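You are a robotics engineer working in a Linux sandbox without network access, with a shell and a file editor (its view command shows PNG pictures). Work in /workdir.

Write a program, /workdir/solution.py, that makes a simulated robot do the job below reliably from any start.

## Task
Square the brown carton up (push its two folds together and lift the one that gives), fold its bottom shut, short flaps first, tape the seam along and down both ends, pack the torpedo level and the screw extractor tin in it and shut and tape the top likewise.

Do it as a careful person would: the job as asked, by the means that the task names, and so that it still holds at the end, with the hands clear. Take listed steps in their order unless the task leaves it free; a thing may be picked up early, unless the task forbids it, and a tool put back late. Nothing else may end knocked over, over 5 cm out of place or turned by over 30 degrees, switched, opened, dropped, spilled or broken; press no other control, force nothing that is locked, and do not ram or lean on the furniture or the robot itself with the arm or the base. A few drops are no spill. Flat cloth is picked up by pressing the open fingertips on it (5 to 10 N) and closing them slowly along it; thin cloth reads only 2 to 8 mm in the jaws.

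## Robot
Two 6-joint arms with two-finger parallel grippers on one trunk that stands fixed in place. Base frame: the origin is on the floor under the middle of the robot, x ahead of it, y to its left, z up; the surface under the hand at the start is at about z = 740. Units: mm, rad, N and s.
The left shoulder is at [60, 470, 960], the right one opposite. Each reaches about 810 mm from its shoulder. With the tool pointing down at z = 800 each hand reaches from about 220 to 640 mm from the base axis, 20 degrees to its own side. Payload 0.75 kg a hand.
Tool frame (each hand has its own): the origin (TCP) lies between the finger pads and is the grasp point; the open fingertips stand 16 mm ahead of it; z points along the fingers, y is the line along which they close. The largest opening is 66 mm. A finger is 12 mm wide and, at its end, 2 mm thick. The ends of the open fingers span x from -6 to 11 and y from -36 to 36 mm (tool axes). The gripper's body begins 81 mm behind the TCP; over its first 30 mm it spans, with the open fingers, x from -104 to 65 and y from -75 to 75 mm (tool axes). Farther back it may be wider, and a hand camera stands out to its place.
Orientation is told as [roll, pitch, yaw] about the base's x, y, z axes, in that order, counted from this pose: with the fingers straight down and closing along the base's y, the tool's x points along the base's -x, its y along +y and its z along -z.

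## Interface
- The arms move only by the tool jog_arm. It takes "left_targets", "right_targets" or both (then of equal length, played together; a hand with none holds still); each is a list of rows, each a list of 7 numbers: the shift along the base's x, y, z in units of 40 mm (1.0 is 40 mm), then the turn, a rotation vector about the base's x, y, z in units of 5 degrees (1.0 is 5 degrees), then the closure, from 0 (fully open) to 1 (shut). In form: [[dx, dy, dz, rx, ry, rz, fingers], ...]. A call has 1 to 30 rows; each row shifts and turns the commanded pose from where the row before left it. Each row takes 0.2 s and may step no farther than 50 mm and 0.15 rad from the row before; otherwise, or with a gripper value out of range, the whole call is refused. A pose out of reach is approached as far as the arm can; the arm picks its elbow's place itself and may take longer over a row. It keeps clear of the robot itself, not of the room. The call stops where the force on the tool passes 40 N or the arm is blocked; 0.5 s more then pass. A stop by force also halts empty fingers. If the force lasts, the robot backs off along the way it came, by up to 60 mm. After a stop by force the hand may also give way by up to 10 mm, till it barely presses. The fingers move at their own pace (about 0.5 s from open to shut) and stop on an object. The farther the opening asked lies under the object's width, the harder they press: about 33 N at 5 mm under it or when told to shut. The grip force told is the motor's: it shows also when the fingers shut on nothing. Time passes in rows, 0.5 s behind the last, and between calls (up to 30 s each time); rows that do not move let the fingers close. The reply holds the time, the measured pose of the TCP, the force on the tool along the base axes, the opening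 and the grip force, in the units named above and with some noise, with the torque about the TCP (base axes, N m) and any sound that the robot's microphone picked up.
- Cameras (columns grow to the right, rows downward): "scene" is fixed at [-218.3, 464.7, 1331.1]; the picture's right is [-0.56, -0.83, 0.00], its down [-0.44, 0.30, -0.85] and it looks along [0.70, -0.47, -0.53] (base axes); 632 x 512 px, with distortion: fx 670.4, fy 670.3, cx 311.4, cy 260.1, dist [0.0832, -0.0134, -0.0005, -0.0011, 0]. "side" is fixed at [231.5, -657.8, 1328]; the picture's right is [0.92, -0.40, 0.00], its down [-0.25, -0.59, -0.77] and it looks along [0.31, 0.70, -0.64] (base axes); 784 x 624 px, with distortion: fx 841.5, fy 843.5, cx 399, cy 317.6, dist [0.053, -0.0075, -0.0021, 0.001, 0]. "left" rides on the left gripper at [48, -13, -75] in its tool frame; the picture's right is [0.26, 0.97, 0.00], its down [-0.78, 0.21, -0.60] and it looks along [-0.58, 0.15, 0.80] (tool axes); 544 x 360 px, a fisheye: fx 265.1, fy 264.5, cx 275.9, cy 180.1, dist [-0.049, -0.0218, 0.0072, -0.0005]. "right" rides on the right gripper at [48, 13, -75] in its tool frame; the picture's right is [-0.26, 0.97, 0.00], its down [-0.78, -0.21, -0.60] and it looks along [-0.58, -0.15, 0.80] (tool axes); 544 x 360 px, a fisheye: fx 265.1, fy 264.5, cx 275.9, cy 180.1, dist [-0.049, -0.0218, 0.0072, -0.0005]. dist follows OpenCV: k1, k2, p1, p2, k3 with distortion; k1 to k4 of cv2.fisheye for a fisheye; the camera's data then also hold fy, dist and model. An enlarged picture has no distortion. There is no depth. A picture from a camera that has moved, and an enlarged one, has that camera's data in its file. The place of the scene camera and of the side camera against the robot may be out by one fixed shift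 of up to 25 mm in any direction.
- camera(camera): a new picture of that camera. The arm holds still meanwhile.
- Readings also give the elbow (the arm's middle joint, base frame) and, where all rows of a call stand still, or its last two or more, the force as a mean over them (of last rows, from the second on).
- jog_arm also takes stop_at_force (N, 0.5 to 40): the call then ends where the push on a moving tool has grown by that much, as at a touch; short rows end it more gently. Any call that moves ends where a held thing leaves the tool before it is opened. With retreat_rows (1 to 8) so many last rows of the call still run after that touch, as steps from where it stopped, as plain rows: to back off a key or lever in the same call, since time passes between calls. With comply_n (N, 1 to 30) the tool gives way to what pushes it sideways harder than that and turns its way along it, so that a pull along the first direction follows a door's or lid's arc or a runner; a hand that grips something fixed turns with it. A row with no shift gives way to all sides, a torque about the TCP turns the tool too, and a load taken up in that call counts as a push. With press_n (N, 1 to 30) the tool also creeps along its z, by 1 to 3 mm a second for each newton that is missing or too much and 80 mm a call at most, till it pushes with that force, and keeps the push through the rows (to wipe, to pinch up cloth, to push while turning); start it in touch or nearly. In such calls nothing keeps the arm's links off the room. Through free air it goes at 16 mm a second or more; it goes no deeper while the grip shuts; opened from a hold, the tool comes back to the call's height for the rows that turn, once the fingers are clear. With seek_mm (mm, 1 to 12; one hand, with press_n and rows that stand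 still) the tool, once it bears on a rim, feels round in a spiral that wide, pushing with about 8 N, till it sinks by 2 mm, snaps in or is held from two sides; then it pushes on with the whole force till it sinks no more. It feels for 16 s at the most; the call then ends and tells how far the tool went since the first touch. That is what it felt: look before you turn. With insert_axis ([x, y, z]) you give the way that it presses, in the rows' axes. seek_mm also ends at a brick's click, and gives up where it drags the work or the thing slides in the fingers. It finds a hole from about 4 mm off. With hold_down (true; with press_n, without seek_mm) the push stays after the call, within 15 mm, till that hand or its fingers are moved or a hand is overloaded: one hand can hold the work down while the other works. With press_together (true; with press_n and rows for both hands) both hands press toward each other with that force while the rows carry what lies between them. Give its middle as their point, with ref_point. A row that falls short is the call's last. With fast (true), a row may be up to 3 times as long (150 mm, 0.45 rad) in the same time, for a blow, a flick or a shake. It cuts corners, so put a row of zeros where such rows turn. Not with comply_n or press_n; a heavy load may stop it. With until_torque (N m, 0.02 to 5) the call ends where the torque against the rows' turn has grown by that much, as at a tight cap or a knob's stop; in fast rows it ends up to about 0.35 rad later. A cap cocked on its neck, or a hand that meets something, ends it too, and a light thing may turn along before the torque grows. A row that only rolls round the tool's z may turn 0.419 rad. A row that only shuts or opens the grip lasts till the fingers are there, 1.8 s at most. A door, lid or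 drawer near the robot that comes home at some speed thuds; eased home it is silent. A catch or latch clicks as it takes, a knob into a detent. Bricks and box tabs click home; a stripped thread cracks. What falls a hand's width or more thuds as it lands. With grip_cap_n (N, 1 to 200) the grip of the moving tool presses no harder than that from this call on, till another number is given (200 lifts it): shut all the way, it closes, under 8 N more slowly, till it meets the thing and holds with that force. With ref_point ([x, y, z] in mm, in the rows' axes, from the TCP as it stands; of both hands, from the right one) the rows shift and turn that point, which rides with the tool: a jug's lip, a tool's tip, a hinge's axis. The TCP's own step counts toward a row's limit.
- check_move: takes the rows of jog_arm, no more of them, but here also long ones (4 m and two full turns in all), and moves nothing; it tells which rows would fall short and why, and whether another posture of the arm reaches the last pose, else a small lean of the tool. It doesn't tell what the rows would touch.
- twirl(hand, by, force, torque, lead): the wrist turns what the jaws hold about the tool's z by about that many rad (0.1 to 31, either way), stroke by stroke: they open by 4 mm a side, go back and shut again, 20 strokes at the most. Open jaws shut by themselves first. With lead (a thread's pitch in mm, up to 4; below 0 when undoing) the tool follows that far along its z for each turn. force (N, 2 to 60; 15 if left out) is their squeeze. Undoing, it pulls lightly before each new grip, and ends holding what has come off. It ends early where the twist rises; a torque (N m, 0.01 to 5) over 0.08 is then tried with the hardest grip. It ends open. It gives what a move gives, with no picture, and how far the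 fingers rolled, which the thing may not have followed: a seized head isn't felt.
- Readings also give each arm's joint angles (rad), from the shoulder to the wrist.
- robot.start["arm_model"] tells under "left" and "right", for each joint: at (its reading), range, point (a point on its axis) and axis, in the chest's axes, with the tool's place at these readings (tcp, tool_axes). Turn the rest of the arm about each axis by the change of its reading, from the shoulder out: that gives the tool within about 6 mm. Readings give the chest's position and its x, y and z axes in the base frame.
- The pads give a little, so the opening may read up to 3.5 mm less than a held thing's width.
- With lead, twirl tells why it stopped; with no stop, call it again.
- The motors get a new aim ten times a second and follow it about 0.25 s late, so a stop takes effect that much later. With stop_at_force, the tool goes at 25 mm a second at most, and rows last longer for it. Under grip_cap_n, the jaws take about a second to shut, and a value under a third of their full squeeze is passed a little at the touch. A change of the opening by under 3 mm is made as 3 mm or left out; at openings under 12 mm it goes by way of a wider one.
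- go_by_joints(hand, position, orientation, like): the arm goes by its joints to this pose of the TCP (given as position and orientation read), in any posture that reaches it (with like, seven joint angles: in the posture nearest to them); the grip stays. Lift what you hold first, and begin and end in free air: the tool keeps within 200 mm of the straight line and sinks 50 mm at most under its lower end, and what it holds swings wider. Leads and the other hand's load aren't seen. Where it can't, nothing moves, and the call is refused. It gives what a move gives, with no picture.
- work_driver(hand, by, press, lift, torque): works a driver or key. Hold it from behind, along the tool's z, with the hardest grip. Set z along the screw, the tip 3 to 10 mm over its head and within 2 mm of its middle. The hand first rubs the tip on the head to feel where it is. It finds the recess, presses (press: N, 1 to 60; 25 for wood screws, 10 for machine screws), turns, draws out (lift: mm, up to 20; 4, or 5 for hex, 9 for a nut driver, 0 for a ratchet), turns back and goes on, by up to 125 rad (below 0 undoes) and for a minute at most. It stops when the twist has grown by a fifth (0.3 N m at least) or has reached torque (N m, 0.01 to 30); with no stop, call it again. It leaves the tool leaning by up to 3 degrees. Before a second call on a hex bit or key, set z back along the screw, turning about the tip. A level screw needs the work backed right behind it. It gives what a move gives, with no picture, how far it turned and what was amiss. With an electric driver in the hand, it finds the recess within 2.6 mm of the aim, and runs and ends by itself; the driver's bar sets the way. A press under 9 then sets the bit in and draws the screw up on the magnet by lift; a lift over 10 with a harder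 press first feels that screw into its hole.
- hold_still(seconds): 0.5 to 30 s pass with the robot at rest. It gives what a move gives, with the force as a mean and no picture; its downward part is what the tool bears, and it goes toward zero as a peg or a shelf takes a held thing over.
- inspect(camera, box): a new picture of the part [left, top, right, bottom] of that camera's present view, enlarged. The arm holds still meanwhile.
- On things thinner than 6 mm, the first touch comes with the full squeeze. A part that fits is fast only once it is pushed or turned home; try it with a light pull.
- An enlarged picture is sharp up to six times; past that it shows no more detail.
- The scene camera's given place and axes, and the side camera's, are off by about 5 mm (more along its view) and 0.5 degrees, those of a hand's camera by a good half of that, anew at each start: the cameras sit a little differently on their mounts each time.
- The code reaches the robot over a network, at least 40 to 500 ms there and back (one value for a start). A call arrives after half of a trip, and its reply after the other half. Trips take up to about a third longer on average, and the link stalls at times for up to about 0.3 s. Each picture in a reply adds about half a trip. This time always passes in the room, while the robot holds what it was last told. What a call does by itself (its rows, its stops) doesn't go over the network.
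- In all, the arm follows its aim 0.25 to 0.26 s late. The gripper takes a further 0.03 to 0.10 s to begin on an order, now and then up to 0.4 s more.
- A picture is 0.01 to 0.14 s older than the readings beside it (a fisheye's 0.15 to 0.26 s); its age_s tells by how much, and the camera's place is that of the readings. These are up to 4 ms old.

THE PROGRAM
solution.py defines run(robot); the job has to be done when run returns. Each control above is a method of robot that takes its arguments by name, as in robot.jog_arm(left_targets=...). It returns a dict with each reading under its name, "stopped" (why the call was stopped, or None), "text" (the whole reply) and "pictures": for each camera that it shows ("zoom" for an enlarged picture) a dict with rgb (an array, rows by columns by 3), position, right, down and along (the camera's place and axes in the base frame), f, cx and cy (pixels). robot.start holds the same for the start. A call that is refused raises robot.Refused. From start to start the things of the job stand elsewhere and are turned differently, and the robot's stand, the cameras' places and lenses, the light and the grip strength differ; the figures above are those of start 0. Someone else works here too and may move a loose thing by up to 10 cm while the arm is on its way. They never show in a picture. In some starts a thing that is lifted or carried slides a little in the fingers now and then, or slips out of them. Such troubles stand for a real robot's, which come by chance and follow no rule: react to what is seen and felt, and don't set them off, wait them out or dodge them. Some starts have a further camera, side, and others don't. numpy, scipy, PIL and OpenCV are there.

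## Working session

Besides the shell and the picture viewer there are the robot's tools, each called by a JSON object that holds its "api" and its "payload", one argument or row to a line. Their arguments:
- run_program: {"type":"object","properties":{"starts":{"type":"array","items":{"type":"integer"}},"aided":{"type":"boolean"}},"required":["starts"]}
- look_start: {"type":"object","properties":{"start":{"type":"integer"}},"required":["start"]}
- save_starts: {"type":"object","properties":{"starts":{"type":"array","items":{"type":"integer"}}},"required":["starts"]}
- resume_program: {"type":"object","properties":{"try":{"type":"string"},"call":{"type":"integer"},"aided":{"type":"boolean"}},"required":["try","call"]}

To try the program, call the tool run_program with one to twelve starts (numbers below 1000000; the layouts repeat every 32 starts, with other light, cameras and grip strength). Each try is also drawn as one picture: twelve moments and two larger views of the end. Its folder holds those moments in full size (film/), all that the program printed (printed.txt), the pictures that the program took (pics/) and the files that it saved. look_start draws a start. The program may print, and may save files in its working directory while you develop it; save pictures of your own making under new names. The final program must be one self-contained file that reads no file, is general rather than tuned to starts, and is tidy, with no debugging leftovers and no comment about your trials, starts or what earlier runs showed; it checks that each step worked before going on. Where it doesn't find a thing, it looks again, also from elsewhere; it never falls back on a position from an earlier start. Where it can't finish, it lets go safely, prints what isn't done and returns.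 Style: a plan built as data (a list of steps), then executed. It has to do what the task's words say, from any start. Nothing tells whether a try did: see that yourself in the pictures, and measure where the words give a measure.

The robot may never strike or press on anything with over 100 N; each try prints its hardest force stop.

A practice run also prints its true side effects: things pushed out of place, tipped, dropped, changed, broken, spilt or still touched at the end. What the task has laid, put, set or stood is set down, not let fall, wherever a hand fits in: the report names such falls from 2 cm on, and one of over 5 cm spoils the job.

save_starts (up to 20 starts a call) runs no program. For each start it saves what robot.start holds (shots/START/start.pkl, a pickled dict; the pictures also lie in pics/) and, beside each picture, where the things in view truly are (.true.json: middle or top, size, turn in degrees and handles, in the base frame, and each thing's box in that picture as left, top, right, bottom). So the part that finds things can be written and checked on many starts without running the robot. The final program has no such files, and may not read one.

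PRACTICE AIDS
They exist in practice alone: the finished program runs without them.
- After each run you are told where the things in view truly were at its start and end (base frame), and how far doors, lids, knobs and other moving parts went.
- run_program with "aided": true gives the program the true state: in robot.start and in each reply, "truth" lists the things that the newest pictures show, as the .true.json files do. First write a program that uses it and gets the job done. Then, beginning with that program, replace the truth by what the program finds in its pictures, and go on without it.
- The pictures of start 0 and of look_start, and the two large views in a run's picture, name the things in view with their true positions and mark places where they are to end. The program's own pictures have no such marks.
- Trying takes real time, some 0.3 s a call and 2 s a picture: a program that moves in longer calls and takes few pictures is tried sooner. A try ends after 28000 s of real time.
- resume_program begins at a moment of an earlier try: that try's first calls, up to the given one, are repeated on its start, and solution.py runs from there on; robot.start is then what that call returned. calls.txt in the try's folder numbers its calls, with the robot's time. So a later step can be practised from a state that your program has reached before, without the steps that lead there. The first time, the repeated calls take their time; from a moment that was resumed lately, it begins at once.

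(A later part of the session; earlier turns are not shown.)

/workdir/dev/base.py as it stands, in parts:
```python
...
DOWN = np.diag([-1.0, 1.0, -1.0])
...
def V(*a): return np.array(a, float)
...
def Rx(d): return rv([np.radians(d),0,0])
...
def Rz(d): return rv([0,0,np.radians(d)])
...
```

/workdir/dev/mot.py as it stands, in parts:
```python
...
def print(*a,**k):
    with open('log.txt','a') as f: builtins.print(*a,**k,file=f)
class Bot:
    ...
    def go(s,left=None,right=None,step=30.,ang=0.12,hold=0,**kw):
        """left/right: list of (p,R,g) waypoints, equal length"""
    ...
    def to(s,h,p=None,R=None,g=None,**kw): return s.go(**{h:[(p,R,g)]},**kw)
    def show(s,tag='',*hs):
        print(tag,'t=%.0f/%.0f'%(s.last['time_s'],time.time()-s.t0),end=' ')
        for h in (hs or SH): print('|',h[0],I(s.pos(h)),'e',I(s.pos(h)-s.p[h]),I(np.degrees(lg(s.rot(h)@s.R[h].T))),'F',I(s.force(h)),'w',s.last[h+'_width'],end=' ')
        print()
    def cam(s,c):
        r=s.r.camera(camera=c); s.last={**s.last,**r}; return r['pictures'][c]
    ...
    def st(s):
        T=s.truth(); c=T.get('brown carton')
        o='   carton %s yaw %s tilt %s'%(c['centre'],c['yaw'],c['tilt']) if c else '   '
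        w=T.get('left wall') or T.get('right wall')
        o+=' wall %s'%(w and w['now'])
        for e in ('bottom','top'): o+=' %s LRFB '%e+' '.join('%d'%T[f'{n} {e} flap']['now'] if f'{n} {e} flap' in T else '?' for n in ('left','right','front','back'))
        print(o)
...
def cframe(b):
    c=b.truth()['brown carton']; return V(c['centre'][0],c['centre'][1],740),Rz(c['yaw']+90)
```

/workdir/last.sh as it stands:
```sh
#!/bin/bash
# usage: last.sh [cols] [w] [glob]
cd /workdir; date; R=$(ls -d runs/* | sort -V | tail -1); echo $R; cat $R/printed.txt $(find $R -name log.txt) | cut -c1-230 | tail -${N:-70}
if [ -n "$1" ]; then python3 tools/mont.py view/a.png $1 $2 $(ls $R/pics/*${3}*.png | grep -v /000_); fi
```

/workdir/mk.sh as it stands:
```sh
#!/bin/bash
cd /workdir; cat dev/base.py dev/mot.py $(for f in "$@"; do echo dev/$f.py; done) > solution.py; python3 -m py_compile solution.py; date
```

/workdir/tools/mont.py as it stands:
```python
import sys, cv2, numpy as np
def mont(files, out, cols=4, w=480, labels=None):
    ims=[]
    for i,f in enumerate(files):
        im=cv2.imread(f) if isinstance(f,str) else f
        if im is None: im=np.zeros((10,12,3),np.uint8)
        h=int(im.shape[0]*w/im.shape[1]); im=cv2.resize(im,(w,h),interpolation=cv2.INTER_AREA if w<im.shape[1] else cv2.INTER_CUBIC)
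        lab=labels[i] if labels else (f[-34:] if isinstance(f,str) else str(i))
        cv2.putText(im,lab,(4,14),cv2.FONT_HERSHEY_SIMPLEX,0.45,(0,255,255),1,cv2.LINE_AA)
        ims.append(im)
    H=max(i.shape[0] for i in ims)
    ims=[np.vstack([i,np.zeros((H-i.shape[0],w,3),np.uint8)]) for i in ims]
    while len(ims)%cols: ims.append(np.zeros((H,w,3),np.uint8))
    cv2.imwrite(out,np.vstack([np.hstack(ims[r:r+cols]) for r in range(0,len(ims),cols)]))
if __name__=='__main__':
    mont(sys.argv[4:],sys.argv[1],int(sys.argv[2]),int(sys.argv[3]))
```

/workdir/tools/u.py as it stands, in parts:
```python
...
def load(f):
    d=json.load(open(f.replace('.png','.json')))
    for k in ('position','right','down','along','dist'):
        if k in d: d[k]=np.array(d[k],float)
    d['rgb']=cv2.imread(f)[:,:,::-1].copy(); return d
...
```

View /workdir/view/a.png

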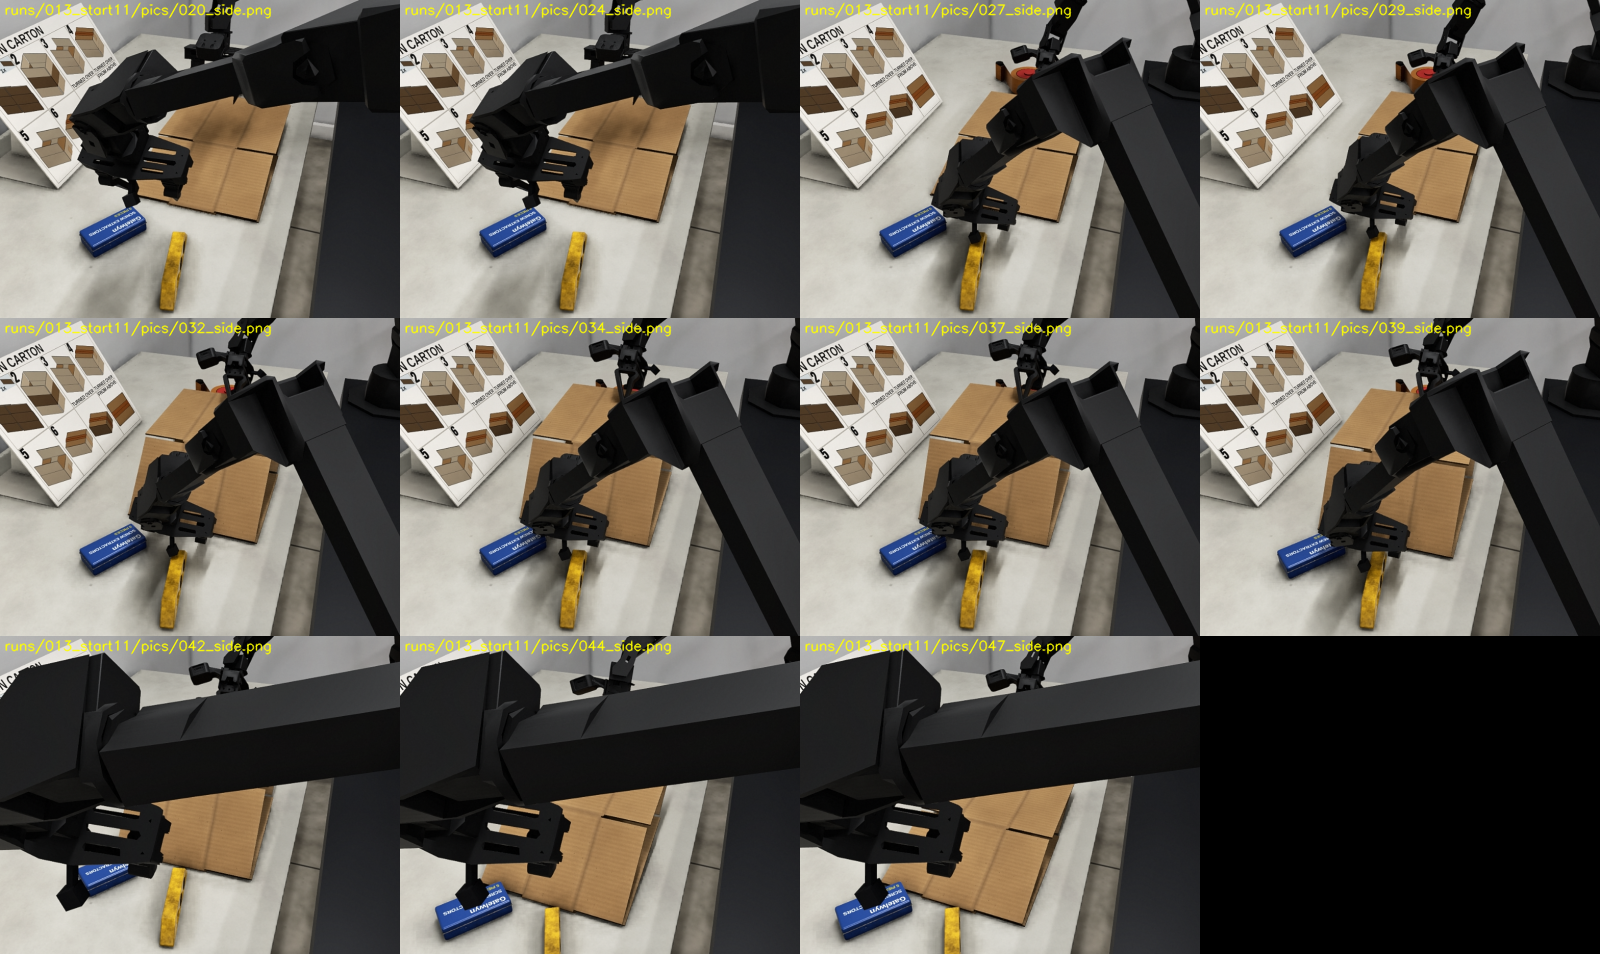

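```bash
cd /workdir; cat > tools/lay.py <<'E'
import json,glob,numpy as np
def things(s):
    T={}
    for f in glob.glob(f'/workdir/shots/{s}/pics/*.true.json'):
        for t in json.load(open(f))['things']: T[t['name']]=t
    return T
if __name__=='__main__':
  for s in range(32):
    T=things(s); c=T['brown carton']; a=np.radians(c['yaw']+90); R=np.array([[np.cos(a),-np.sin(a)],[np.sin(a),np.cos(a)]])
    o=f"{s:2d} c {c['centre'][0]:.0f},{c['centre'][1]:.0f},{c['yaw']+90:.0f} "
    for n in ('torpedo level','screw extractor tin','red tape gun','leaflet'):
        if n in T:
            t=T[n]; p=R.T@(np.array(t['centre'][:2])-c['centre'][:2]); o+=f"| {n[:3]} {t['centre'][0]:.0f},{t['centre'][1]:.0f},{t['yaw']:.0f}"+(f" (dy {p[1]-120:.0f})" if n[0] in 'ts' else '')
    print(o)
E
python3 tools/lay.py
```

```text
 0 c 398,5,4 | tor 363,255,-127 (dy 132)| scr 561,339,-69 (dy 202)| lea 723,-59,-80
 1 c 370,-115,0 | tor 346,59,152 (dy 54)| scr 469,207,-39 (dy 202)| red 414,-563,5Traceback (most recent call last):
  File "/workdir/tools/lay.py", line 9, in <module>
    T=things(s); c=T['brown carton']; a=np.radians(c['yaw']+90); R=np.array([[np.cos(a),-np.sin(a)],[np.sin(a),np.cos(a)]])
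                   ~^^^^^^^^^^^^^^^^
KeyError: 'brown carton'
```

```bash
cd /workdir; cat > tools/lay.py <<'E'
import json,glob,numpy as np
def things(s):
    T={}
    for f in glob.glob(f'/workdir/shots/{s}/pics/*.true.json'):
        for t in json.load(open(f))['things']: T[t['name']]=t
    if 'brown carton' not in T:
        t=T['brown carton inside']; a=np.radians(t['yaw']+90)
        T['brown carton']={'centre':[t['top'][0]+45*np.cos(a),t['top'][1]+45*np.sin(a),742],'yaw':t['yaw']}
    return T
if __name__=='__main__':
  for s in range(32):
    try: T=things(s)
    except KeyError: print(s,'?'); continue
    c=T['brown carton']; a=np.radians(c['yaw']+90); R=np.array([[np.cos(a),-np.sin(a)],[np.sin(a),np.cos(a)]])
    o=f"{s:2d} c {c['centre'][0]:.0f},{c['centre'][1]:.0f},{c['yaw']+90:.0f} "
    for n in ('torpedo level','screw extractor tin','red tape gun','leaflet'):
        if n in T:
            t=T[n]; p=R.T@(np.array(t['centre'][:2])-c['centre'][:2]); o+=f"|{n[:1]} {t['centre'][0]:.0f},{t['centre'][1]:.0f},{t['yaw']:.0f}"+(f" ({p[1]-120:.0f})" if n[0] in 'ts' else '')
    print(o)
E
python3 tools/lay.py
```

```text
 0 c 398,5,4 |t 363,255,-127 (132)|s 561,339,-69 (202)|l 723,-59,-80
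 1 c 370,-115,0 |t 346,59,152 (54)|s 469,207,-39 (202)|r 414,-563,5
 2 c 479,-96,-3 |t 447,177,58 (151)|s 581,135,-61 (116)
 3 c 418,-4,-2 |t 353,262,47 (144)|s 515,284,-47 (171)|l 726,-15,-84
 4 c 389,-195,-3 |t 278,67,-41 (136)|s 540,95,148 (178)|r 481,-548,-13|l 799,-223,-92
 5 c 365,-68,-14 |t 439,254,108 (210)|s 275,212,144 (130)|l 682,-158,-98
 6 c 461,-243,23 |t 358,-20,170 (126)|s 429,136,-157 (241)|r 423,-650,19
 7 c 333,-73,17 |t 469,127,-14 (31)|s 541,257,87 (135)
 8 c 455,-105,-4 |t 411,160,34 (141)|s 650,223,102 (221)|r 478,-534,-1
 9 c 475,-65,15 |t 426,240,-152 (187)|s 624,194,46 (92)
10 c 370,-215,0 |t 317,5,-19 (100)|s 534,-29,50 (66)|r 413,-663,5
11 c 433,-107,0 |t 401,202,-78 (189)|s 536,162,58 (149)
12 c 429,-99,-7 |t 390,160,-95 (132)|s 630,112,15 (114)
13 c 435,-73,-10 |t 413,282,121 (226)|s 592,241,-158 (216)
14 c 295,-70,5 |t 466,81,-95 (16)|s 569,10,102 (-64)|l 724,-292,-79
15 c 480,-161,12 |t 297,48,172 (122)|s 582,81,-74 (96)
16 c 441,-201,-19 |t 378,178,112 (218)|s 664,112,-4 (249)|r 450,-638,24|l 706,-253,-103
17 c 424,-177,-16 |t 433,144,-107 (191)|s 291,66,74 (77)|r 409,-575,2
18 c 429,-217,2 |t 480,122,180 (217)|s 451,-19,116 (78)|r 513,-613,5
19 c 356,-142,-1 |t 343,150,-143 (172)|s 520,143,-100 (168)
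20 c 431,-89,-10 |t 472,152,-78 (124)|s 599,135,101 (130)
21 c 475,-163,19 |t 442,96,-139 (136)|s 603,137,-19 (122)|l 811,-227,-86
22 c 460,-168,2 |t 379,9,-163 (60)|s 427,105,-178 (154)
23 c 470,-65,0 |t 383,206,-122 (151)|s 679,181,-157 (126)
24 c 420,-165,0 |t 654,104,-88 (149)|s 353,1,-172 (46)|r 463,-613,5
25 c 433,-127,-1 |t 295,68,3 (73)|s 549,141,117 (150)|l 690,-160,-93
26 c 406,-239,-5 |t 286,-8,136 (100)|s 533,32,82 (161)|r 309,-631,3
27 c 420,-65,0 |t 617,55,100 (0)|s 599,206,18 (151)
28 c 407,-123,0 |t 393,86,-150 (89)|s 432,210,-179 (213)|l 725,-133,-76
29 c 355,-54,-13 |t 356,171,-51 (99)|s 455,290,175 (238)
30 c 388,-113,1 |t 322,72,10 (66)|s 541,154,-58 (144)|r 483,-511,-14
31 c 389,-139,14 |t 297,102,142 (136)|s 591,165,166 (126)|r 391,-534,3|l 747,-187,-98
```

```bash
cd /workdir; python3 tools/mont.py view/a.png 4 390 $(for s in 4 18 19 13 16 26; do echo shots/$s/pics/000_side.png shots/$s/pics/000_scene.png; done)
```

```text
(no output)
```

View /workdir/view/a.png

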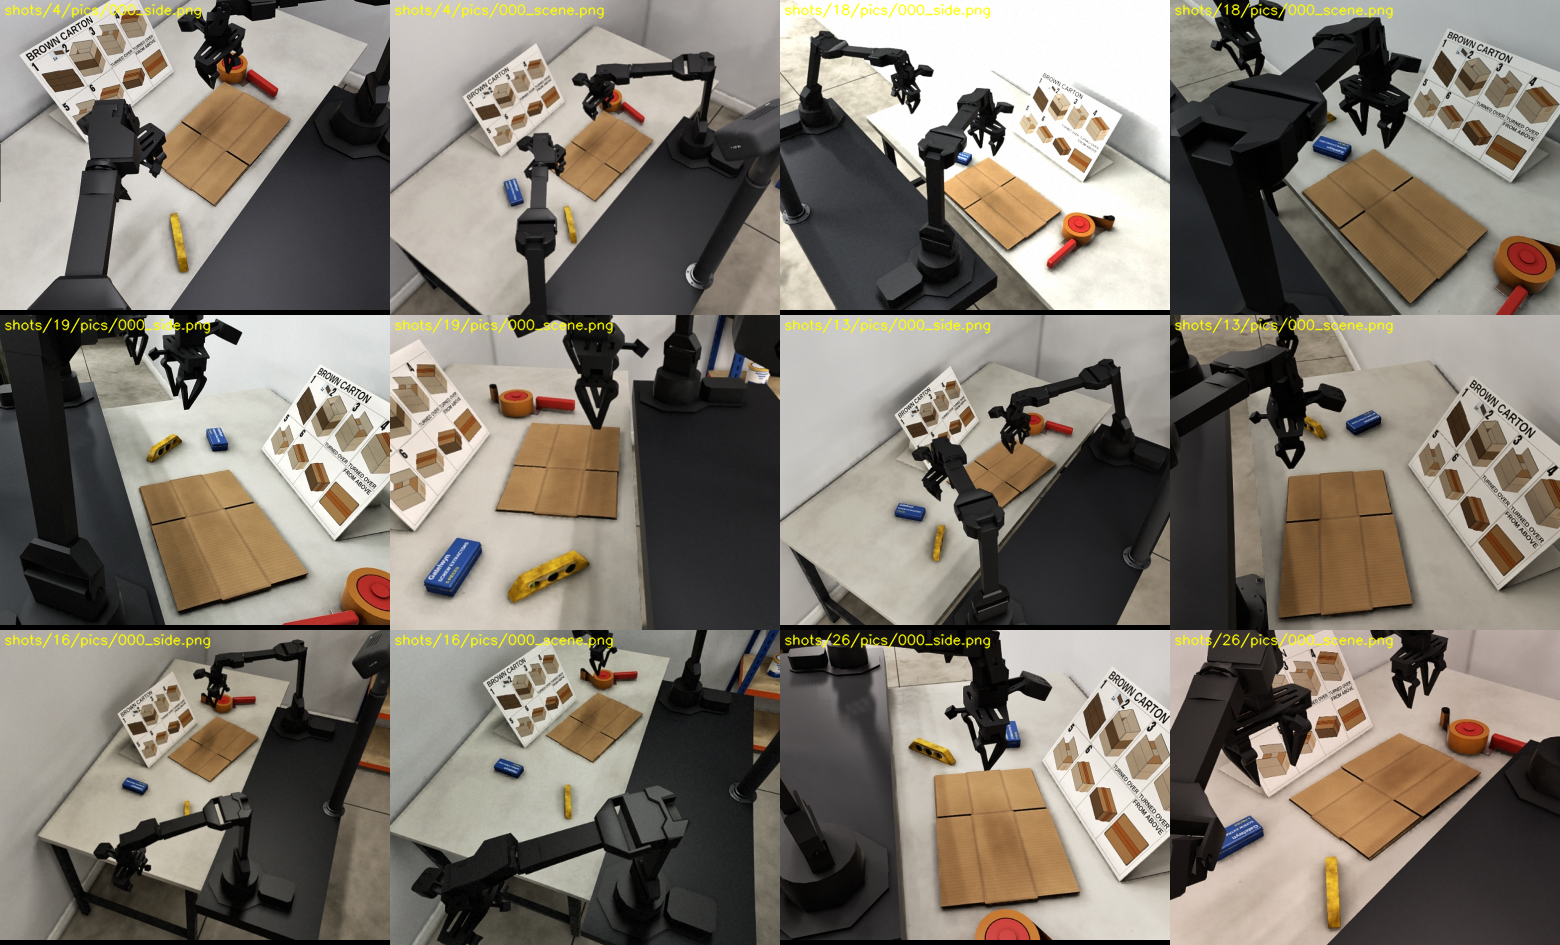

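```bash
cd /workdir; sed -n '/^def run/,$p' runs/010_start11/solution.py; cat runs/012_start11/log.txt | head -20; sed -n '/^def run/,$p' runs/005_start11/solution.py; cat runs/005_start11/log.txt runs/005_start11/printed.txt | head -30
```

```text
def run(robot):
    b=Bot(robot)
    x=433; yl=13; yp=yl-240
    RL=Rx(-30)@Rz(-90)@DOWN; RR=Rx(12)@Rz(90)@DOWN
    tl=lambda p:p-16*RL[:,2]
    tr=lambda p:p-16*RR[:,2]
    b.go(left=[(tl(V(x,yl+20,850)),RL,0)],right=[(tr(V(x,yp-190,850)),RR,0)])
    b.go(left=[(tl(V(x,yl+20,744)),RL,0)],right=[(tr(V(x,yp-190,742)),RR,0)],step=15); b.show()
    b.go(left=[(tl(V(x,yl-6,744)),RL,0)],right=[(tr(V(x,yp-164,742)),RR,0)],step=5); b.show()
    def arc(a,r=162): t=np.radians(a); return V(x,yp-r*np.cos(t),742+r*np.sin(t))
    b.go(right=[(tr(arc(a)),RR,0) for a in range(5,76,5)],step=10); b.show(); b.cam('side'); b.st()
    b.to('left',b.p['left']+V(0,30,10),step=5); b.cam('side'); b.st()
    b.to('left',b.p['left']+V(0,150,150)); b.cam('side'); b.st()
    for amax in (90,105,120):
        b.go(right=[(tr(arc(a)),RR,0) for a in range(amax-10,amax+1,5)],step=10); b.show(amax,'right'); b.cam('side'); b.st()
   TEXT ['stopped in row 8 (right hand): the force on the tool passed its limit at 40 N (the readings are from after the stop); the commanded pose is now the measured one']
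STOPPED stopped in row 8 (right hand): the force on the tool passed its limit at 40 N (the readings are from after the stop); the commanded pose is now the measured one
 t=18/4 | l (442 30 762) e (10 16 5) (0 0 1) F (1 0 2) w 66.0 | r (440 -268 926) e (0 0 0) (0 0 0) F (2 0 3) w 66.0 
   carton [435.0, -104.0, 742.0] yaw -90.0 tilt 0 wall 76.3 bottom LRFB 0 0 0 0 top LRFB 0 0 0 0
   carton [435.0, -88.0, 742.0] yaw -91.0 tilt 0 wall 20.2 bottom LRFB 0 0 0 0 top LRFB 0 0 0 0
   carton [435.0, -88.0, 742.0] yaw -91.0 tilt 0 wall 20.2 bottom LRFB 0 0 0 0 top LRFB 0 0 0 0
110 t=29/22 | r (431 -181 903) e (-2 -3 3) (0 0 0) F (-11 -8 0) w 66.0 
   carton [435.0, -88.0, 742.0] yaw -91.0 tilt 0 wall 20.2 bottom LRFB 0 0 0 0 top LRFB 0 0 0 0
110 t=32/27 | r (433 -230 899) e (0 1 -10) (-1 1 0) F (14 8 -2) w 66.0 
   carton [435.0, -88.0, 742.0] yaw -91.0 tilt 0 wall 20.2 bottom LRFB 0 0 0 0 top LRFB 0 0 0 0
130 t=37/33 | r (431 -136 876) e (-2 -3 2) (0 0 0) F (-10 -9 2) w 66.0 
   carton [435.0, -88.0, 742.0] yaw -91.0 tilt 0 wall 20.2 bottom LRFB 0 0 0 0 top LRFB 0 0 0 0
130 t=42/40 | r (432 -229 899) e (-1 2 -10) (-1 1 0) F (13 8 -2) w 66.0 
   carton [435.0, -88.0, 742.0] yaw -91.0 tilt 0 wall 20.2 bottom LRFB 0 0 0 0 top LRFB 0 0 0 0
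150 t=48/48 | r (431 -101 836) e (-2 -3 2) (0 0 0) F (-10 -10 3) w 66.0 
   carton [435.0, -88.0, 742.0] yaw -91.0 tilt 0 wall 20.2 bottom LRFB 0 0 0 0 top LRFB 0 0 0 0
150 t=55/55 | r (433 -229 899) e (0 1 -11) (-1 1 0) F (13 8 -2) w 66.0 
   carton [435.0, -88.0, 742.0] yaw -91.0 tilt 0 wall 20.2 bottom LRFB 0 0 0 0 top LRFB 0 0 0 0
   carton [435.0, -88.0, 742.0] yaw -91.0 tilt 0 wall 20.2 bottom LRFB 0 0 0 0 top LRFB 0 0 0 0
   carton [435.0, -88.0, 742.0] yaw -91.0 tilt 0 wall 20.2 bottom LRFB 0 0 0 0 top LRFB 0 0 0 0
def run(robot):
    b=Bot(robot)
    x=433; yl=13; yp=yl-240
    RL=Rx(-40)@Rz(-90)@DOWN; RR=Rx(30)@Rz(90)@DOWN
    tl=lambda p:p-16*RL[:,2]
    tr=lambda p:p-16*RR[:,2]
    b.go(left=[(tl(V(x,yl+25,850)),RL,0)],right=[(tr(V(x,yp-195,850)),RR,0)]); b.show()
    print(b.q('left'),ik('left',b.pos('left'),b.rot('left')),b.q('right'),ik('right',b.pos('right'),b.rot('right')))
    b.go(left=[(tl(V(x,yl+25,770)),RL,0)],right=[(tr(V(x,yp-195,770)),RR,0)]); b.show()
    for z in range(760,738,-3):
        b.go(left=[(tl(V(x,yl+25,z)),RL,0)],right=[(tr(V(x,yp-195,z)),RR,0)]); b.show(z)
    b.cam('left');b.cam('right');b.cam('scene')
    for d in (12,6,0,-3,-6):
        b.go(left=[(tl(V(x,yl+d,744)),RL,0)],right=[(tr(V(x,yp-170-d,744)),RR,0)]); b.show(d); b.st()
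    b.cam('left');b.cam('right');b.cam('scene')
    for a in (5,10,20,30,45,60,75,90):
        t=np.radians(a)
        b.go(right=[(tr(V(x,yp-162*np.cos(t),742+162*np.sin(t))),RR,0)],step=10); b.show(a); b.cam('scene'); b.st()
    b.go(right=[(tr(V(x,yp-100,920)),RR,0)],step=10); b.show(a); b.cam('scene'); b.st()
    robot.hold_still(seconds=10); b.cam('scene'); b.st()
 t=3.8 real 4 | l [429.3  51.9 863.2] err [-3.7   3.62  0.94] [ 0.3  1.4 -0.6] F [-11.    7.7   1.5] w 66.0 | r [ 428.3 -429.2  868.8] err [-4.7   0.8   4.94] [0.7 1.5 0.5] F [-11.7   1.9   1.8] w 66.0 
[ 0.66  0.6   1.52  0.85  0.77 -1.47] [ 0.66  0.6   1.53  0.85  0.77 -1.47] [-0.16  0.3   1.95  0.59  1.1  -2.07] [-0.16  0.3   1.95  0.6   1.1  -2.07]
 t=5.3 real 5 | l [430.6  49.8 786.3] err [-2.4   1.52  4.04] [-0.4  1.2 -1. ] F [ 1.  -0.8  4.1] w 66.0 | r [ 432.  -429.8  791.2] err [-1.    0.2   7.34] [0.8 1.1 0.7] F [ 1.1 -0.8  5.3] w 66.0 
760 t=6.5 real 7 | l [430.5  49.8 776.9] err [-2.5   1.52  4.64] [-0.5  1.  -0.9] F [ 1.6 -1.7  4.4] w 66.0 | r [ 432.4 -428.3  783.6] err [-0.6   1.7   9.74] [1.1 0.5 1.2] F [ 0.2  0.7 10.1] w 66.0 
757 t=7.5 real 8 | l [430.1  50.4 773.3] err [-2.9   2.12  4.04] [-0.5  1.2 -1. ] F [1.1 0.5 5. ] w 66.0 | r [ 432.9 -428.2  781.2] err [-0.1   1.8  10.34] [1.1 0.4 1.3] F [1.6 1.9 9.2] w 66.0 
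754 t=8.5 real 9 | l [429.8  50.6 769.3] err [-3.2   2.32  3.04] [-0.4  1.3 -0.8] F [-0.7  1.5  4.7] w 66.0 | r [ 432.5 -428.3  778.9] err [-0.5   1.7  11.04] [1.1 0.4 1.2] F [-0.1  0.4 10.7] w 65.8 
751 t=9.6 real 11 | l [429.   51.1 766. ] err [-4.    2.82  2.74] [-0.3  1.4 -0.8] F [-5.1  3.2  5.4] w 66.0 | r [ 432.8 -427.9  777.9] err [-0.2   2.1  13.04] [1.2 0.  1.5] F [-3.5  1.  14.1] w 65.5 
748 t=10.6 real 12 | l [428.5  51.6 762.4] err [-4.5   3.32  2.14] [-0.2  1.6 -0.9] F [-5.2  5.8  4.7] w 66.0 | r [ 433.4 -427.4  776.9] err [ 0.4   2.6  15.04] [ 1.2 -0.3  1.8] F [-6.   1.7 19.1] w 65.3 
745 t=11.7 real 14 | l [428.8  51.3 761.7] err [-4.2   3.02  4.44] [-0.3  1.5 -0.9] F [-10.2   8.9   9. ] w 65.6 | r [ 434.1 -427.2  775.6] err [ 1.1   2.8  16.74] [ 1.4 -0.7  2.2] F [-10.4   2.7  21.7] w 65.3 
742 t=12.8 real 15 | l [429.6  51.3 761.3] err [-3.4   3.02  7.04] [-0.5  1.4 -0.9] F [-7.3  7.3  9.9] w 65.5 | r [ 434.9 -427.   774.5] err [ 1.9   3.   18.64] [ 1.3 -1.1  2.3] F [-10.    3.1  23.4] w 65.3 
739 t=13.9 real 17 | l [430.   50.9 761.1] err [-3.    2.62  9.84] [-0.7  1.3 -0.9] F [-9.9 10.4 13.9] w 65.1 | r [ 435.5 -427.   773.7] err [ 2.5   3.   20.84] [ 1.4 -1.4  2.5] F [-13.7   3.5  26.8] w 65.1 
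12 t=16.4 real 23 | l [434.9  44.5 761.8] err [1.9  9.22 5.54] [-0.4  1.5 -0.1] F [-9.3 10.3  6.3] w 66.0 | r [ 435.1 -419.8  767.3] err [ 2.1  -2.8   9.44] [ 1.  -0.1  1.2] F [ 3.1 -2.5 11.4] w 65.6 
   carton [433.0, -107.0, 742.0] yaw -90.0 tilt 0 riw=2 lew=2 ribf=0 baw=178 ritf=0 lebf=0 letf=0 babf=0 batf=0 frbf=0 frtf=0
6 t=17.5 real 24 | l [436.1  38.9 762. ] err [3.1  9.62 5.74] [-0.4  1.4  0.1] F [-9.2 10.6  7.2] w 65.8 | r [ 434.  -413.4  765.6] err [ 1.   -2.4   7.74] [0.9 0.4 0.7] F [ 3.2 -1.3  5.4] w 66.0 
   carton [433.0, -107.0, 742.0] yaw -90.0 tilt 0 riw=2 lew=2 ribf=0 baw=178 ritf=0 lebf=0 letf=0 babf=0 batf=0 frbf=0 frtf=0
0 t=18.5 real 26 | l [436.3  33.3 761.8] err [ 3.3  10.02  5.54] [-0.4  1.4  0.1] F [-8.3 12.6  8.6] w 66.0 | r [ 432.5 -407.1  764.3] err [-0.5  -2.1   6.44] [0.8 0.8 0.6] F [ 3.2 -1.1  5.6] w 66.0 
   carton [432.0, -104.0, 742.0] yaw -89.0 tilt 0 riw=2 lew=2 ribf=0 baw=178 letf=0 lebf=0 ritf=0 babf=0 frtf=0 frbf=0 batf=0
-3 t=19.6 real 27 | l [437.6  30.7 762. ] err [ 4.6  10.42  5.74] [-0.4  1.3  0.3] F [-10.4  16.7  10.9] w 65.6 | r [ 432.7 -406.9  763.8] err [-0.3  -4.9   5.94] [0.8 0.9 0.2] F [ 4.5 -4.   5.5] w 66.0 
   carton [432.0, -105.0, 742.0] yaw -89.0 tilt 0 riw=2 lew=2 ribf=0 letf=0 baw=178 lebf=0 ritf=0 babf=0 frtf=0 frbf=0 batf=0
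-6 t=20.7 real 29 | l [439.3  29.7 761.8] err [ 6.3  12.42  5.54] [-0.2  1.4  0.6] F [-10.3  17.    9.6] w 65.6 | r [ 433.1 -406.8  763.7] err [ 0.1  -7.8   5.84] [ 0.7  0.9 -0.2] F [ 3.6 -7.4  7.2] w 66.0 
   carton [433.0, -105.0, 742.0] yaw -90.0 tilt 0 riw=2 lew=2 ribf=0 baw=178 letf=0 lebf=0 ritf=0 babf=0 frtf=0 frbf=0 batf=0
5 t=23.6 real 37 | l [439.8  29.4 761.8] err [ 6.8  12.12  5.54] [-0.3  1.3  0.7] F [-7.9 17.2 12. ] w 65.5 | r [ 429.8 -406.2  764.7] err [-3.2  -9.82 -5.28] [ 0.5  2.2 -1.2] F [10.1 -9.6 -5.3] w 66.0 
   carton [433.0, -105.0, 742.0] yaw -90.0 tilt 0 riw=2 lew=2 ribf=0 baw=178 letf=0 lebf=0 ritf=0 babf=0 frtf=0 frbf=0 batf=0
10 t=25.4 real 41 | l [439.9  29.3 761.8] err [ 6.9  12.02  5.54] [-0.3  1.4  0.7] F [-7.3 17.2 11.9] w 65.5 | r [ 428.4 -405.5  775.7] err [ -4.6  -10.96  -8.29] [ 0.4  2.8 -1.5] F [ 9.8 -9.5 -9.6] w 66.0 
   carton [430.0, -104.0, 745.0] yaw -91.0 tilt 1 lew=2 riw=2 letf=0 baw=178 ritf=0 lebf=0 ribf=0 frtf=0 batf=0 babf=0 frbf=0
20 t=27.4 real 45 | l [440.1  29.3 761.7] err [ 7.1  12.02  5.44] [-0.4  1.4  0.7] F [-7.4 17.9 12.6] w 65.3 | r [ 429.3 -402.8  802.2] err [ -3.7  -15.57  -9.06] [ 0.1  2.9 -2.2] F [  4.9 -14.4  -8. ] w 66.0 
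   carton [430.0, -104.0, 752.0] yaw -91.0 tilt 5 lew=2 riw=2 letf=0 ritf=0 baw=178 lebf=0 ribf=0 frtf=0 batf=0 frbf=0 babf=0
30 t=29.3 real 48 | l [440.1  29.3 761.7] err [ 7.1  12.02  5.44] [-0.4  1.4  0.7] F [-7.2 16.1 12.3] w 65.1 | r [ 428.5 -391.4  828.1] err [ -4.5  -16.1   -8.76] [ 0.   3.  -2.1] F [ -2.2 -13.   -4.7] w 66.0 
   carton [430.0, -105.0, 742.0] yaw -92.0 tilt 0 lew=23 riw=23 letf=0 lebf=0 baw=156 ritf=0 ribf=0 batf=0 frtf=0 babf=0 frbf=0
45 t=31.7 real 53 | l [440.2  29.3 761.7] err [ 7.2  12.02  5.44] [-0.4  1.4  0.7] F [-6.8 16.9 12.1] w 65.1 | r [ 433.8 -367.2  867.6] err [  0.8  -17.65  -2.81] [ 0.1  2.2 -2.2] F [ -1.7 -14.    0.2] w 66.0 cat: runs/005_start11/log.txt: No such file or directory
```

```bash
cd /workdir; cat > dev/e5.py <<'E'
def run(robot):
    b=Bot(robot)
    O,F=V(356,-142,740),Rz(-1)
    W=lambda x,y,z:O+F@V(x,y,z)
    RL=F@Rx(-40)@Rz(-90)@DOWN; RR=F@Rx(12)@Rz(90)@DOWN
    tl=lambda p:(p-16*RL[:,2],RL,0)
    tr=lambda p:(p-16*RR[:,2],RR,0)
    b.go(left=[tl(W(0,135,120))],right=[tr(W(0,-310,120))])
    b.go(left=[tl(W(0,135,2))],right=[tr(W(0,-310,2))],step=15); b.show()
    b.go(left=[tl(W(0,125,2))],right=[tr(W(0,-272,2))],step=5); b.show(); b.cam('side'); b.st()
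    O=O+F@V(0,14,0)
    def arc(a,r=162): t=np.radians(a); return W(0,-120-r*np.cos(t),2+r*np.sin(t))
    b.go(right=[tr(arc(a)) for a in range(0,41,5)],step=10); b.show(); b.cam('side'); b.st()
    b.go(right=[tr(arc(a)) for a in range(45,71,5)],step=10); b.show(); b.cam('side'); b.st()
    b.go(right=[tr(arc(a,r)) for a,r in ((60,170),(40,175),(20,185),(15,200))],step=15); b.show(); b.cam('side'); b.st()
    O,F=cframe(b)
    def fork(a): return F@Rx(a)@DOWN
    def low(p,a=45): R=fork(a); return (p-16*R[:,2]+33*R[:,1],R,0)
    def arc(t,r=123): t=np.radians(t); return W(0,-120-r*np.cos(t)-3.5*np.sin(t),3.5+r*np.sin(t)-3.5*np.cos(t))
    def over(t,press):
        R=fork(90-t/2); C=arc(t,174)
        return (C+R[:,2]*(33/np.tan(np.radians(t/2))-16)-V(0,0,press),R,0)
    b.go(right=[tr(W(0,-310,150)),low(W(0,-300,150)),low(W(0,-290,35))]); b.show(); b.cam('side'); b.st()
    b.go(right=[low(arc(t,130)+V(0,0,8)) for t in range(20,61,5)],step=10); b.show(60); b.cam('side'); b.st()
    b.go(right=[low(arc(t,130)+V(0,0,8)) for t in range(65,86,5)],step=10); b.show(85); b.cam('side'); b.st()
    b.go(right=[over(86,12)],step=5); b.show('press'); b.cam('side'); b.st()
    b.to('left',b.p['left']+V(0,40,15),step=8); b.cam('side'); b.st()
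    b.to('left',b.p['left']+V(-50,250,250)); b.cam('side'); b.st()
E
./mk.sh e5
```

```text
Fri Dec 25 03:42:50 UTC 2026
```

{"api": "run_program", "payload": {
  "starts": [19],
  "aided": true
}}

```text
start 19: the program ran to its end; ended at 40 s after 22 calls; force stops 1, the hardest at 45 N; side effects: pa carton right is still touched; picture: runs/014_start19/film.png
truly, at the start (base frame, mm): brown carton middle [356.0, -142.0, 742.0], turned -91.0 degrees; torpedo level middle [343.0, 150.0, 759.0], turned -143.0 degrees; brown carton inside top [311.0, -141.0, 828.0], turned -91.0 degrees; screw extractor tin middle [520.0, 143.0, 755.0], turned -100.0 degrees; brown carton left wall middle [357.0, -106.0, 749.0], turned to 2.0 degrees (shut 90.0, open 0.0); brown carton left bottom flap middle [267.0, -105.0, 749.0], turned to 0.0 degrees (shut 90.0, open 0.0); brown carton front bottom flap middle [262.0, -140.0, 742.0], turned to 0.0 degrees (shut 90.0, open 0.0); brown carton left top flap middle [447.0, -108.0, 749.0], turned to 0.0 degrees (shut 90.0, open 0.0); brown carton front top flap middle [450.0, -143.0, 742.0], turned to 0.0 degrees (shut 90.0, open 0.0); brown carton back wall middle [353.0, -311.0, 752.0], turned to 178.0 degrees (shut 90.0, open 0.0); brown carton back bottom flap middle [259.0, -310.0, 752.0], turned to 0.0 degrees (shut 90.0, open 0.0); brown carton back top flap middle [447.0, -313.0, 752.0], turned to 0.0 degrees (shut 90.0, open 0.0); brown carton right wall middle [352.0, -347.0, 745.0], turned to 2.0 degrees (shut 90.0, open 0.0); brown carton right bottom flap middle [263.0, -345.0, 745.0], turned to -0.0 degrees (shut 90.0, open 0.0); brown carton right top flap middle [442.0, -348.0, 745.0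], turned to -0.0 degrees (shut 90.0, open 0.0)
truly, at the end (base frame, mm): brown carton middle [369.0, -108.0, 771.0], turned -89.0 degrees; torpedo level middle [343.0, 150.0, 759.0], turned -143.0 degrees; brown carton inside top [324.0, -87.0, 855.0], turned -89.0 degrees; screw extractor tin middle [520.0, 143.0, 755.0], turned -100.0 degrees; brown carton right wall middle [372.0, -280.0, 867.0], turned to 35.7 degrees (shut 90.0, open 0.0); brown carton back wall middle [370.0, -216.0, 905.0], turned to 144.3 degrees (shut 90.0, open 0.0); brown carton right bottom flap middle [282.0, -281.0, 866.0], turned to -0.0 degrees (shut 90.0, open 0.0); brown carton right top flap middle [462.0, -278.0, 866.0], turned to -0.0 degrees (shut 90.0, open 0.0); brown carton back bottom flap middle [277.0, -218.0, 905.0], turned to 0.0 degrees (shut 90.0, open 0.0); brown carton back top flap middle [464.0, -214.0, 905.0], turned to 0.0 degrees (shut 90.0, open 0.0); brown carton front bottom flap middle [275.0, -109.0, 771.0], turned to 0.1 degrees (shut 90.0, open 0.0); brown carton front top flap middle [462.0, -106.0, 771.0], turned to 0.0 degrees (shut 90.0, open 0.0); brown carton left wall middle [367.0, -44.0, 810.0], turned to 35.7 degrees (shut 90.0, open 0.0); brown carton left bottom flap middle [278.0, -46.0, 810.0], turned to 0.0 degrees (shut 90.0, open 0.0); brown carton left top flap middle [457.0, -43.0, 810.0], turned to 0.0 degrees (shut 90.0, open 0.0); red tape gun middle [518.0, -537.0, 769.0], turned -8.0 degrees
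truly, parts that move: brown carton left wall turns from 90 (shut) to 0 (open) degrees: 2 at the start, 2 to 71.4 on the way, 35.7 at the end; brown carton left bottom flap turns from 90 (shut) to 0 (open) degrees: 0 at the start, 0 to 0 on the way, 0 at the end; brown carton front bottom flap turns from 90 (shut) to 0 (open) degrees: 0 at the start, 0 to 0.1 on the way, 0.1 at the end; brown carton left top flap turns from 90 (shut) to 0 (open) degrees: 0 at the start, 0 to 0 on the way, 0 at the end; brown carton front top flap turns from 90 (shut) to 0 (open) degrees: 0 at the start, 0 to 0 on the way, 0 at the end; brown carton back wall turns from 90 (shut) to 0 (open) degrees: 178 at the start, 108.6 to 178 on the way, 144.3 at the end; brown carton back bottom flap turns from 90 (shut) to 0 (open) degrees: 0 at the start, 0 to 0 on the way, 0 at the end; brown carton back top flap turns from 90 (shut) to 0 (open) degrees: 0 at the start, 0 to 0 on the way, 0 at the end
```

```bash
cd /workdir; ./last.sh 4 400
```

```text
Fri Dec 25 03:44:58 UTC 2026
runs/014_start19
 t=6/5 | l (354 6 761) e (-5 3 6) (0 1 -1) F (-6 11 13) w 66.1 | r (350 -456 765) e (-1 -1 8) (1 1 0) F (4 0 5) w 66.1 
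 t=8/9 | l (358 1 761) e (-1 7 6) (0 2 0) F (-11 17 15) w 66.1 | r (350 -422 763) e (-1 -5 6) (1 1 0) F (4 -5 3) w 66.1 
   carton [356.0, -130.0, 742.0] yaw -91.0 tilt 0 wall 2.0 bottom LRFB 0 0 0 0 top LRFB 0 0 0 0
 t=12/18 | l (358 0 761) e (0 7 7) (0 2 0) F (-9 20 16) w 66.1 | r (349 -391 862) e (-3 -15 0) (-1 2 -1) F (-3 -16 0) w 66.1 
   carton [356.0, -131.0, 742.0] yaw -92.0 tilt 0 wall 38.2 bottom LRFB 0 0 0 0 top LRFB 0 0 0 0
 t=16/25 | l (360 1 761) e (2 8 7) (0 1 0) F (-6 14 14) w 66.1 | r (354 -315 918) e (1 -8 8) (0 1 -1) F (-5 -10 10) w 65.8 
   carton [356.0, -133.0, 742.0] yaw -92.0 tilt 0 wall 71.4 bottom LRFB 0 0 0 0 top LRFB 0 0 0 0
 t=20/31 | l (360 0 761) e (2 6 7) (0 1 0) F (-4 12 11) w 66.1 | r (350 -445 817) e (0 -1 8) (1 1 0) F (3 0 6) w 66.1 
   carton [357.0, -133.0, 742.0] yaw -91.0 tilt 0 wall 15.6 bottom LRFB 0 0 0 0 top LRFB 0 0 0 0
 t=25/38 | l (360 -1 761) e (2 6 7) (0 1 0) F (-3 10 10) w 66.1 | r (352 -415 818) e (0 -4 8) (1 0 0) F (3 -3 4) w 66.1 
   carton [357.0, -133.0, 742.0] yaw -91.0 tilt 0 wall 15.6 bottom LRFB 0 0 0 0 top LRFB 0 ? 0 0
60 t=30/47 | l (360 -2 761) e (2 5 7) (0 1 0) F (-2 9 11) w 66.1 | r (346 -314 893) e (-8 -5 -4) (0 2 0) F (-1 -3 -9) w 66.1 
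   carton [357.0, -134.0, 755.0] yaw -91.0 tilt 6 wall 45.1 bottom LRFB 0 0 0 0 top LRFB 0 0 0 0
85 t=33/55 | l (366 3 760) e (8 10 6) (0 2 1) F (-2 16 17) w 65.5 | r (360 -281 915) e (5 -26 -1) (-1 -1 -2) F (-7 -36 8) w 66.4 
   carton [366.0, -128.0, 766.0] yaw -90.0 tilt 12 wall 50.0 bottom LRFB 0 0 0 0 top LRFB 0 0 0 0
   TEXT ['stopped in row 4 (right hand): the force on the tool passed its limit at 45 N (the readings are from after the stop); the commanded pose is now the measured one']
STOPPED stopped in row 4 (right hand): the force on the tool passed its limit at 45 N (the readings are from after the stop); the commanded pose is now the measured one
press t=35/59 | l (368 5 761) e (10 11 6) (0 2 1) F (0 4 3) w 65.5 | r (364 -281 915) e (0 0 0) (0 0 0) F (-1 -5 0) w 66.1 
   carton [369.0, -127.0, 766.0] yaw -89.0 tilt 12 wall 50.1 bottom LRFB 0 0 0 0 top LRFB 0 0 0 0
   carton [369.0, -108.0, 771.0] yaw -89.0 tilt 14 wall 35.7 bottom LRFB 0 0 0 0 top LRFB 0 0 0 0
   carton [369.0, -108.0, 771.0] yaw -89.0 tilt 14 wall 35.7 bottom LRFB 0 0 0 0 top LRFB 0 0 0 0
```

View /workdir/view/a.png

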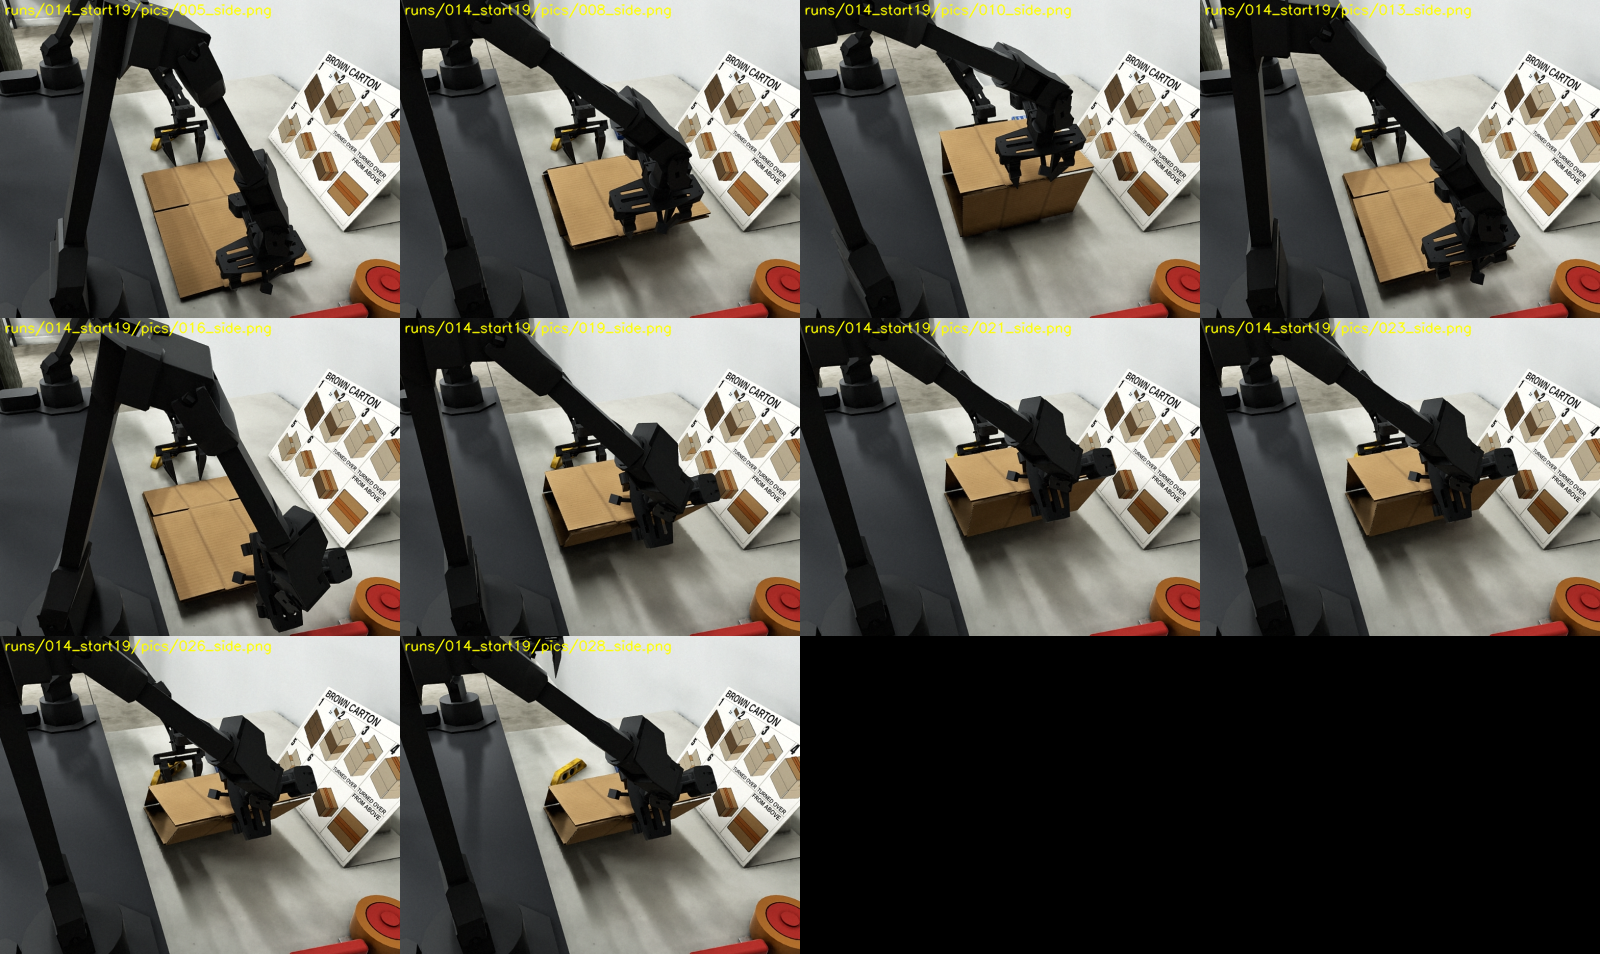

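```bash
cd /workdir; cat > dev/e5.py <<'E'
def run(robot):
    b=Bot(robot)
    O,F=V(356,-142,740),Rz(-1)
    W=lambda x,y,z:O+F@V(x,y,z)
    RL=F@Rx(-47)@DOWN; RR=F@Rx(12)@Rz(90)@DOWN
    tl=lambda p:(p-16*RL[:,2],RL,1)
    tr=lambda p:(p-16*RR[:,2],RR,0)
    b.go(left=[tl(W(0,135,120))],right=[tr(W(0,-310,120))])
    b.go(left=[tl(W(0,135,-3))],right=[tr(W(0,-310,2))],step=15); b.show()
    b.go(left=[tl(W(0,128,-3))],right=[tr(W(0,-272,2))],step=5); b.show(); b.cam('side'); b.st()
    O=O+F@V(0,12,0)
    def arc(a,r=162): t=np.radians(a); return W(0,-120-r*np.cos(t),2+r*np.sin(t))
    b.go(right=[tr(arc(a)) for a in range(0,41,5)],step=10); b.show(); b.cam('side'); b.st()
    b.go(right=[tr(arc(a)) for a in range(45,81,5)],step=10); b.show(); b.cam('side'); b.st()
    b.go(right=[tr(arc(a,158)) for a in range(85,96,5)],step=10); b.show(); b.cam('side'); b.st()
    b.to('left',b.p['left']+V(0,40,15),step=8); b.cam('side'); b.st()
    b.to('left',b.p['left']+V(-50,250,250)); b.cam('side'); b.st()
    for amax in (120,):
        b.go(right=[tr(arc(a,158)) for a in range(100,amax+1,5)],step=10); b.show(amax,'right'); b.cam('side'); b.st()
E
./mk.sh e5
```

```text
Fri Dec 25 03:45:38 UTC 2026
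```

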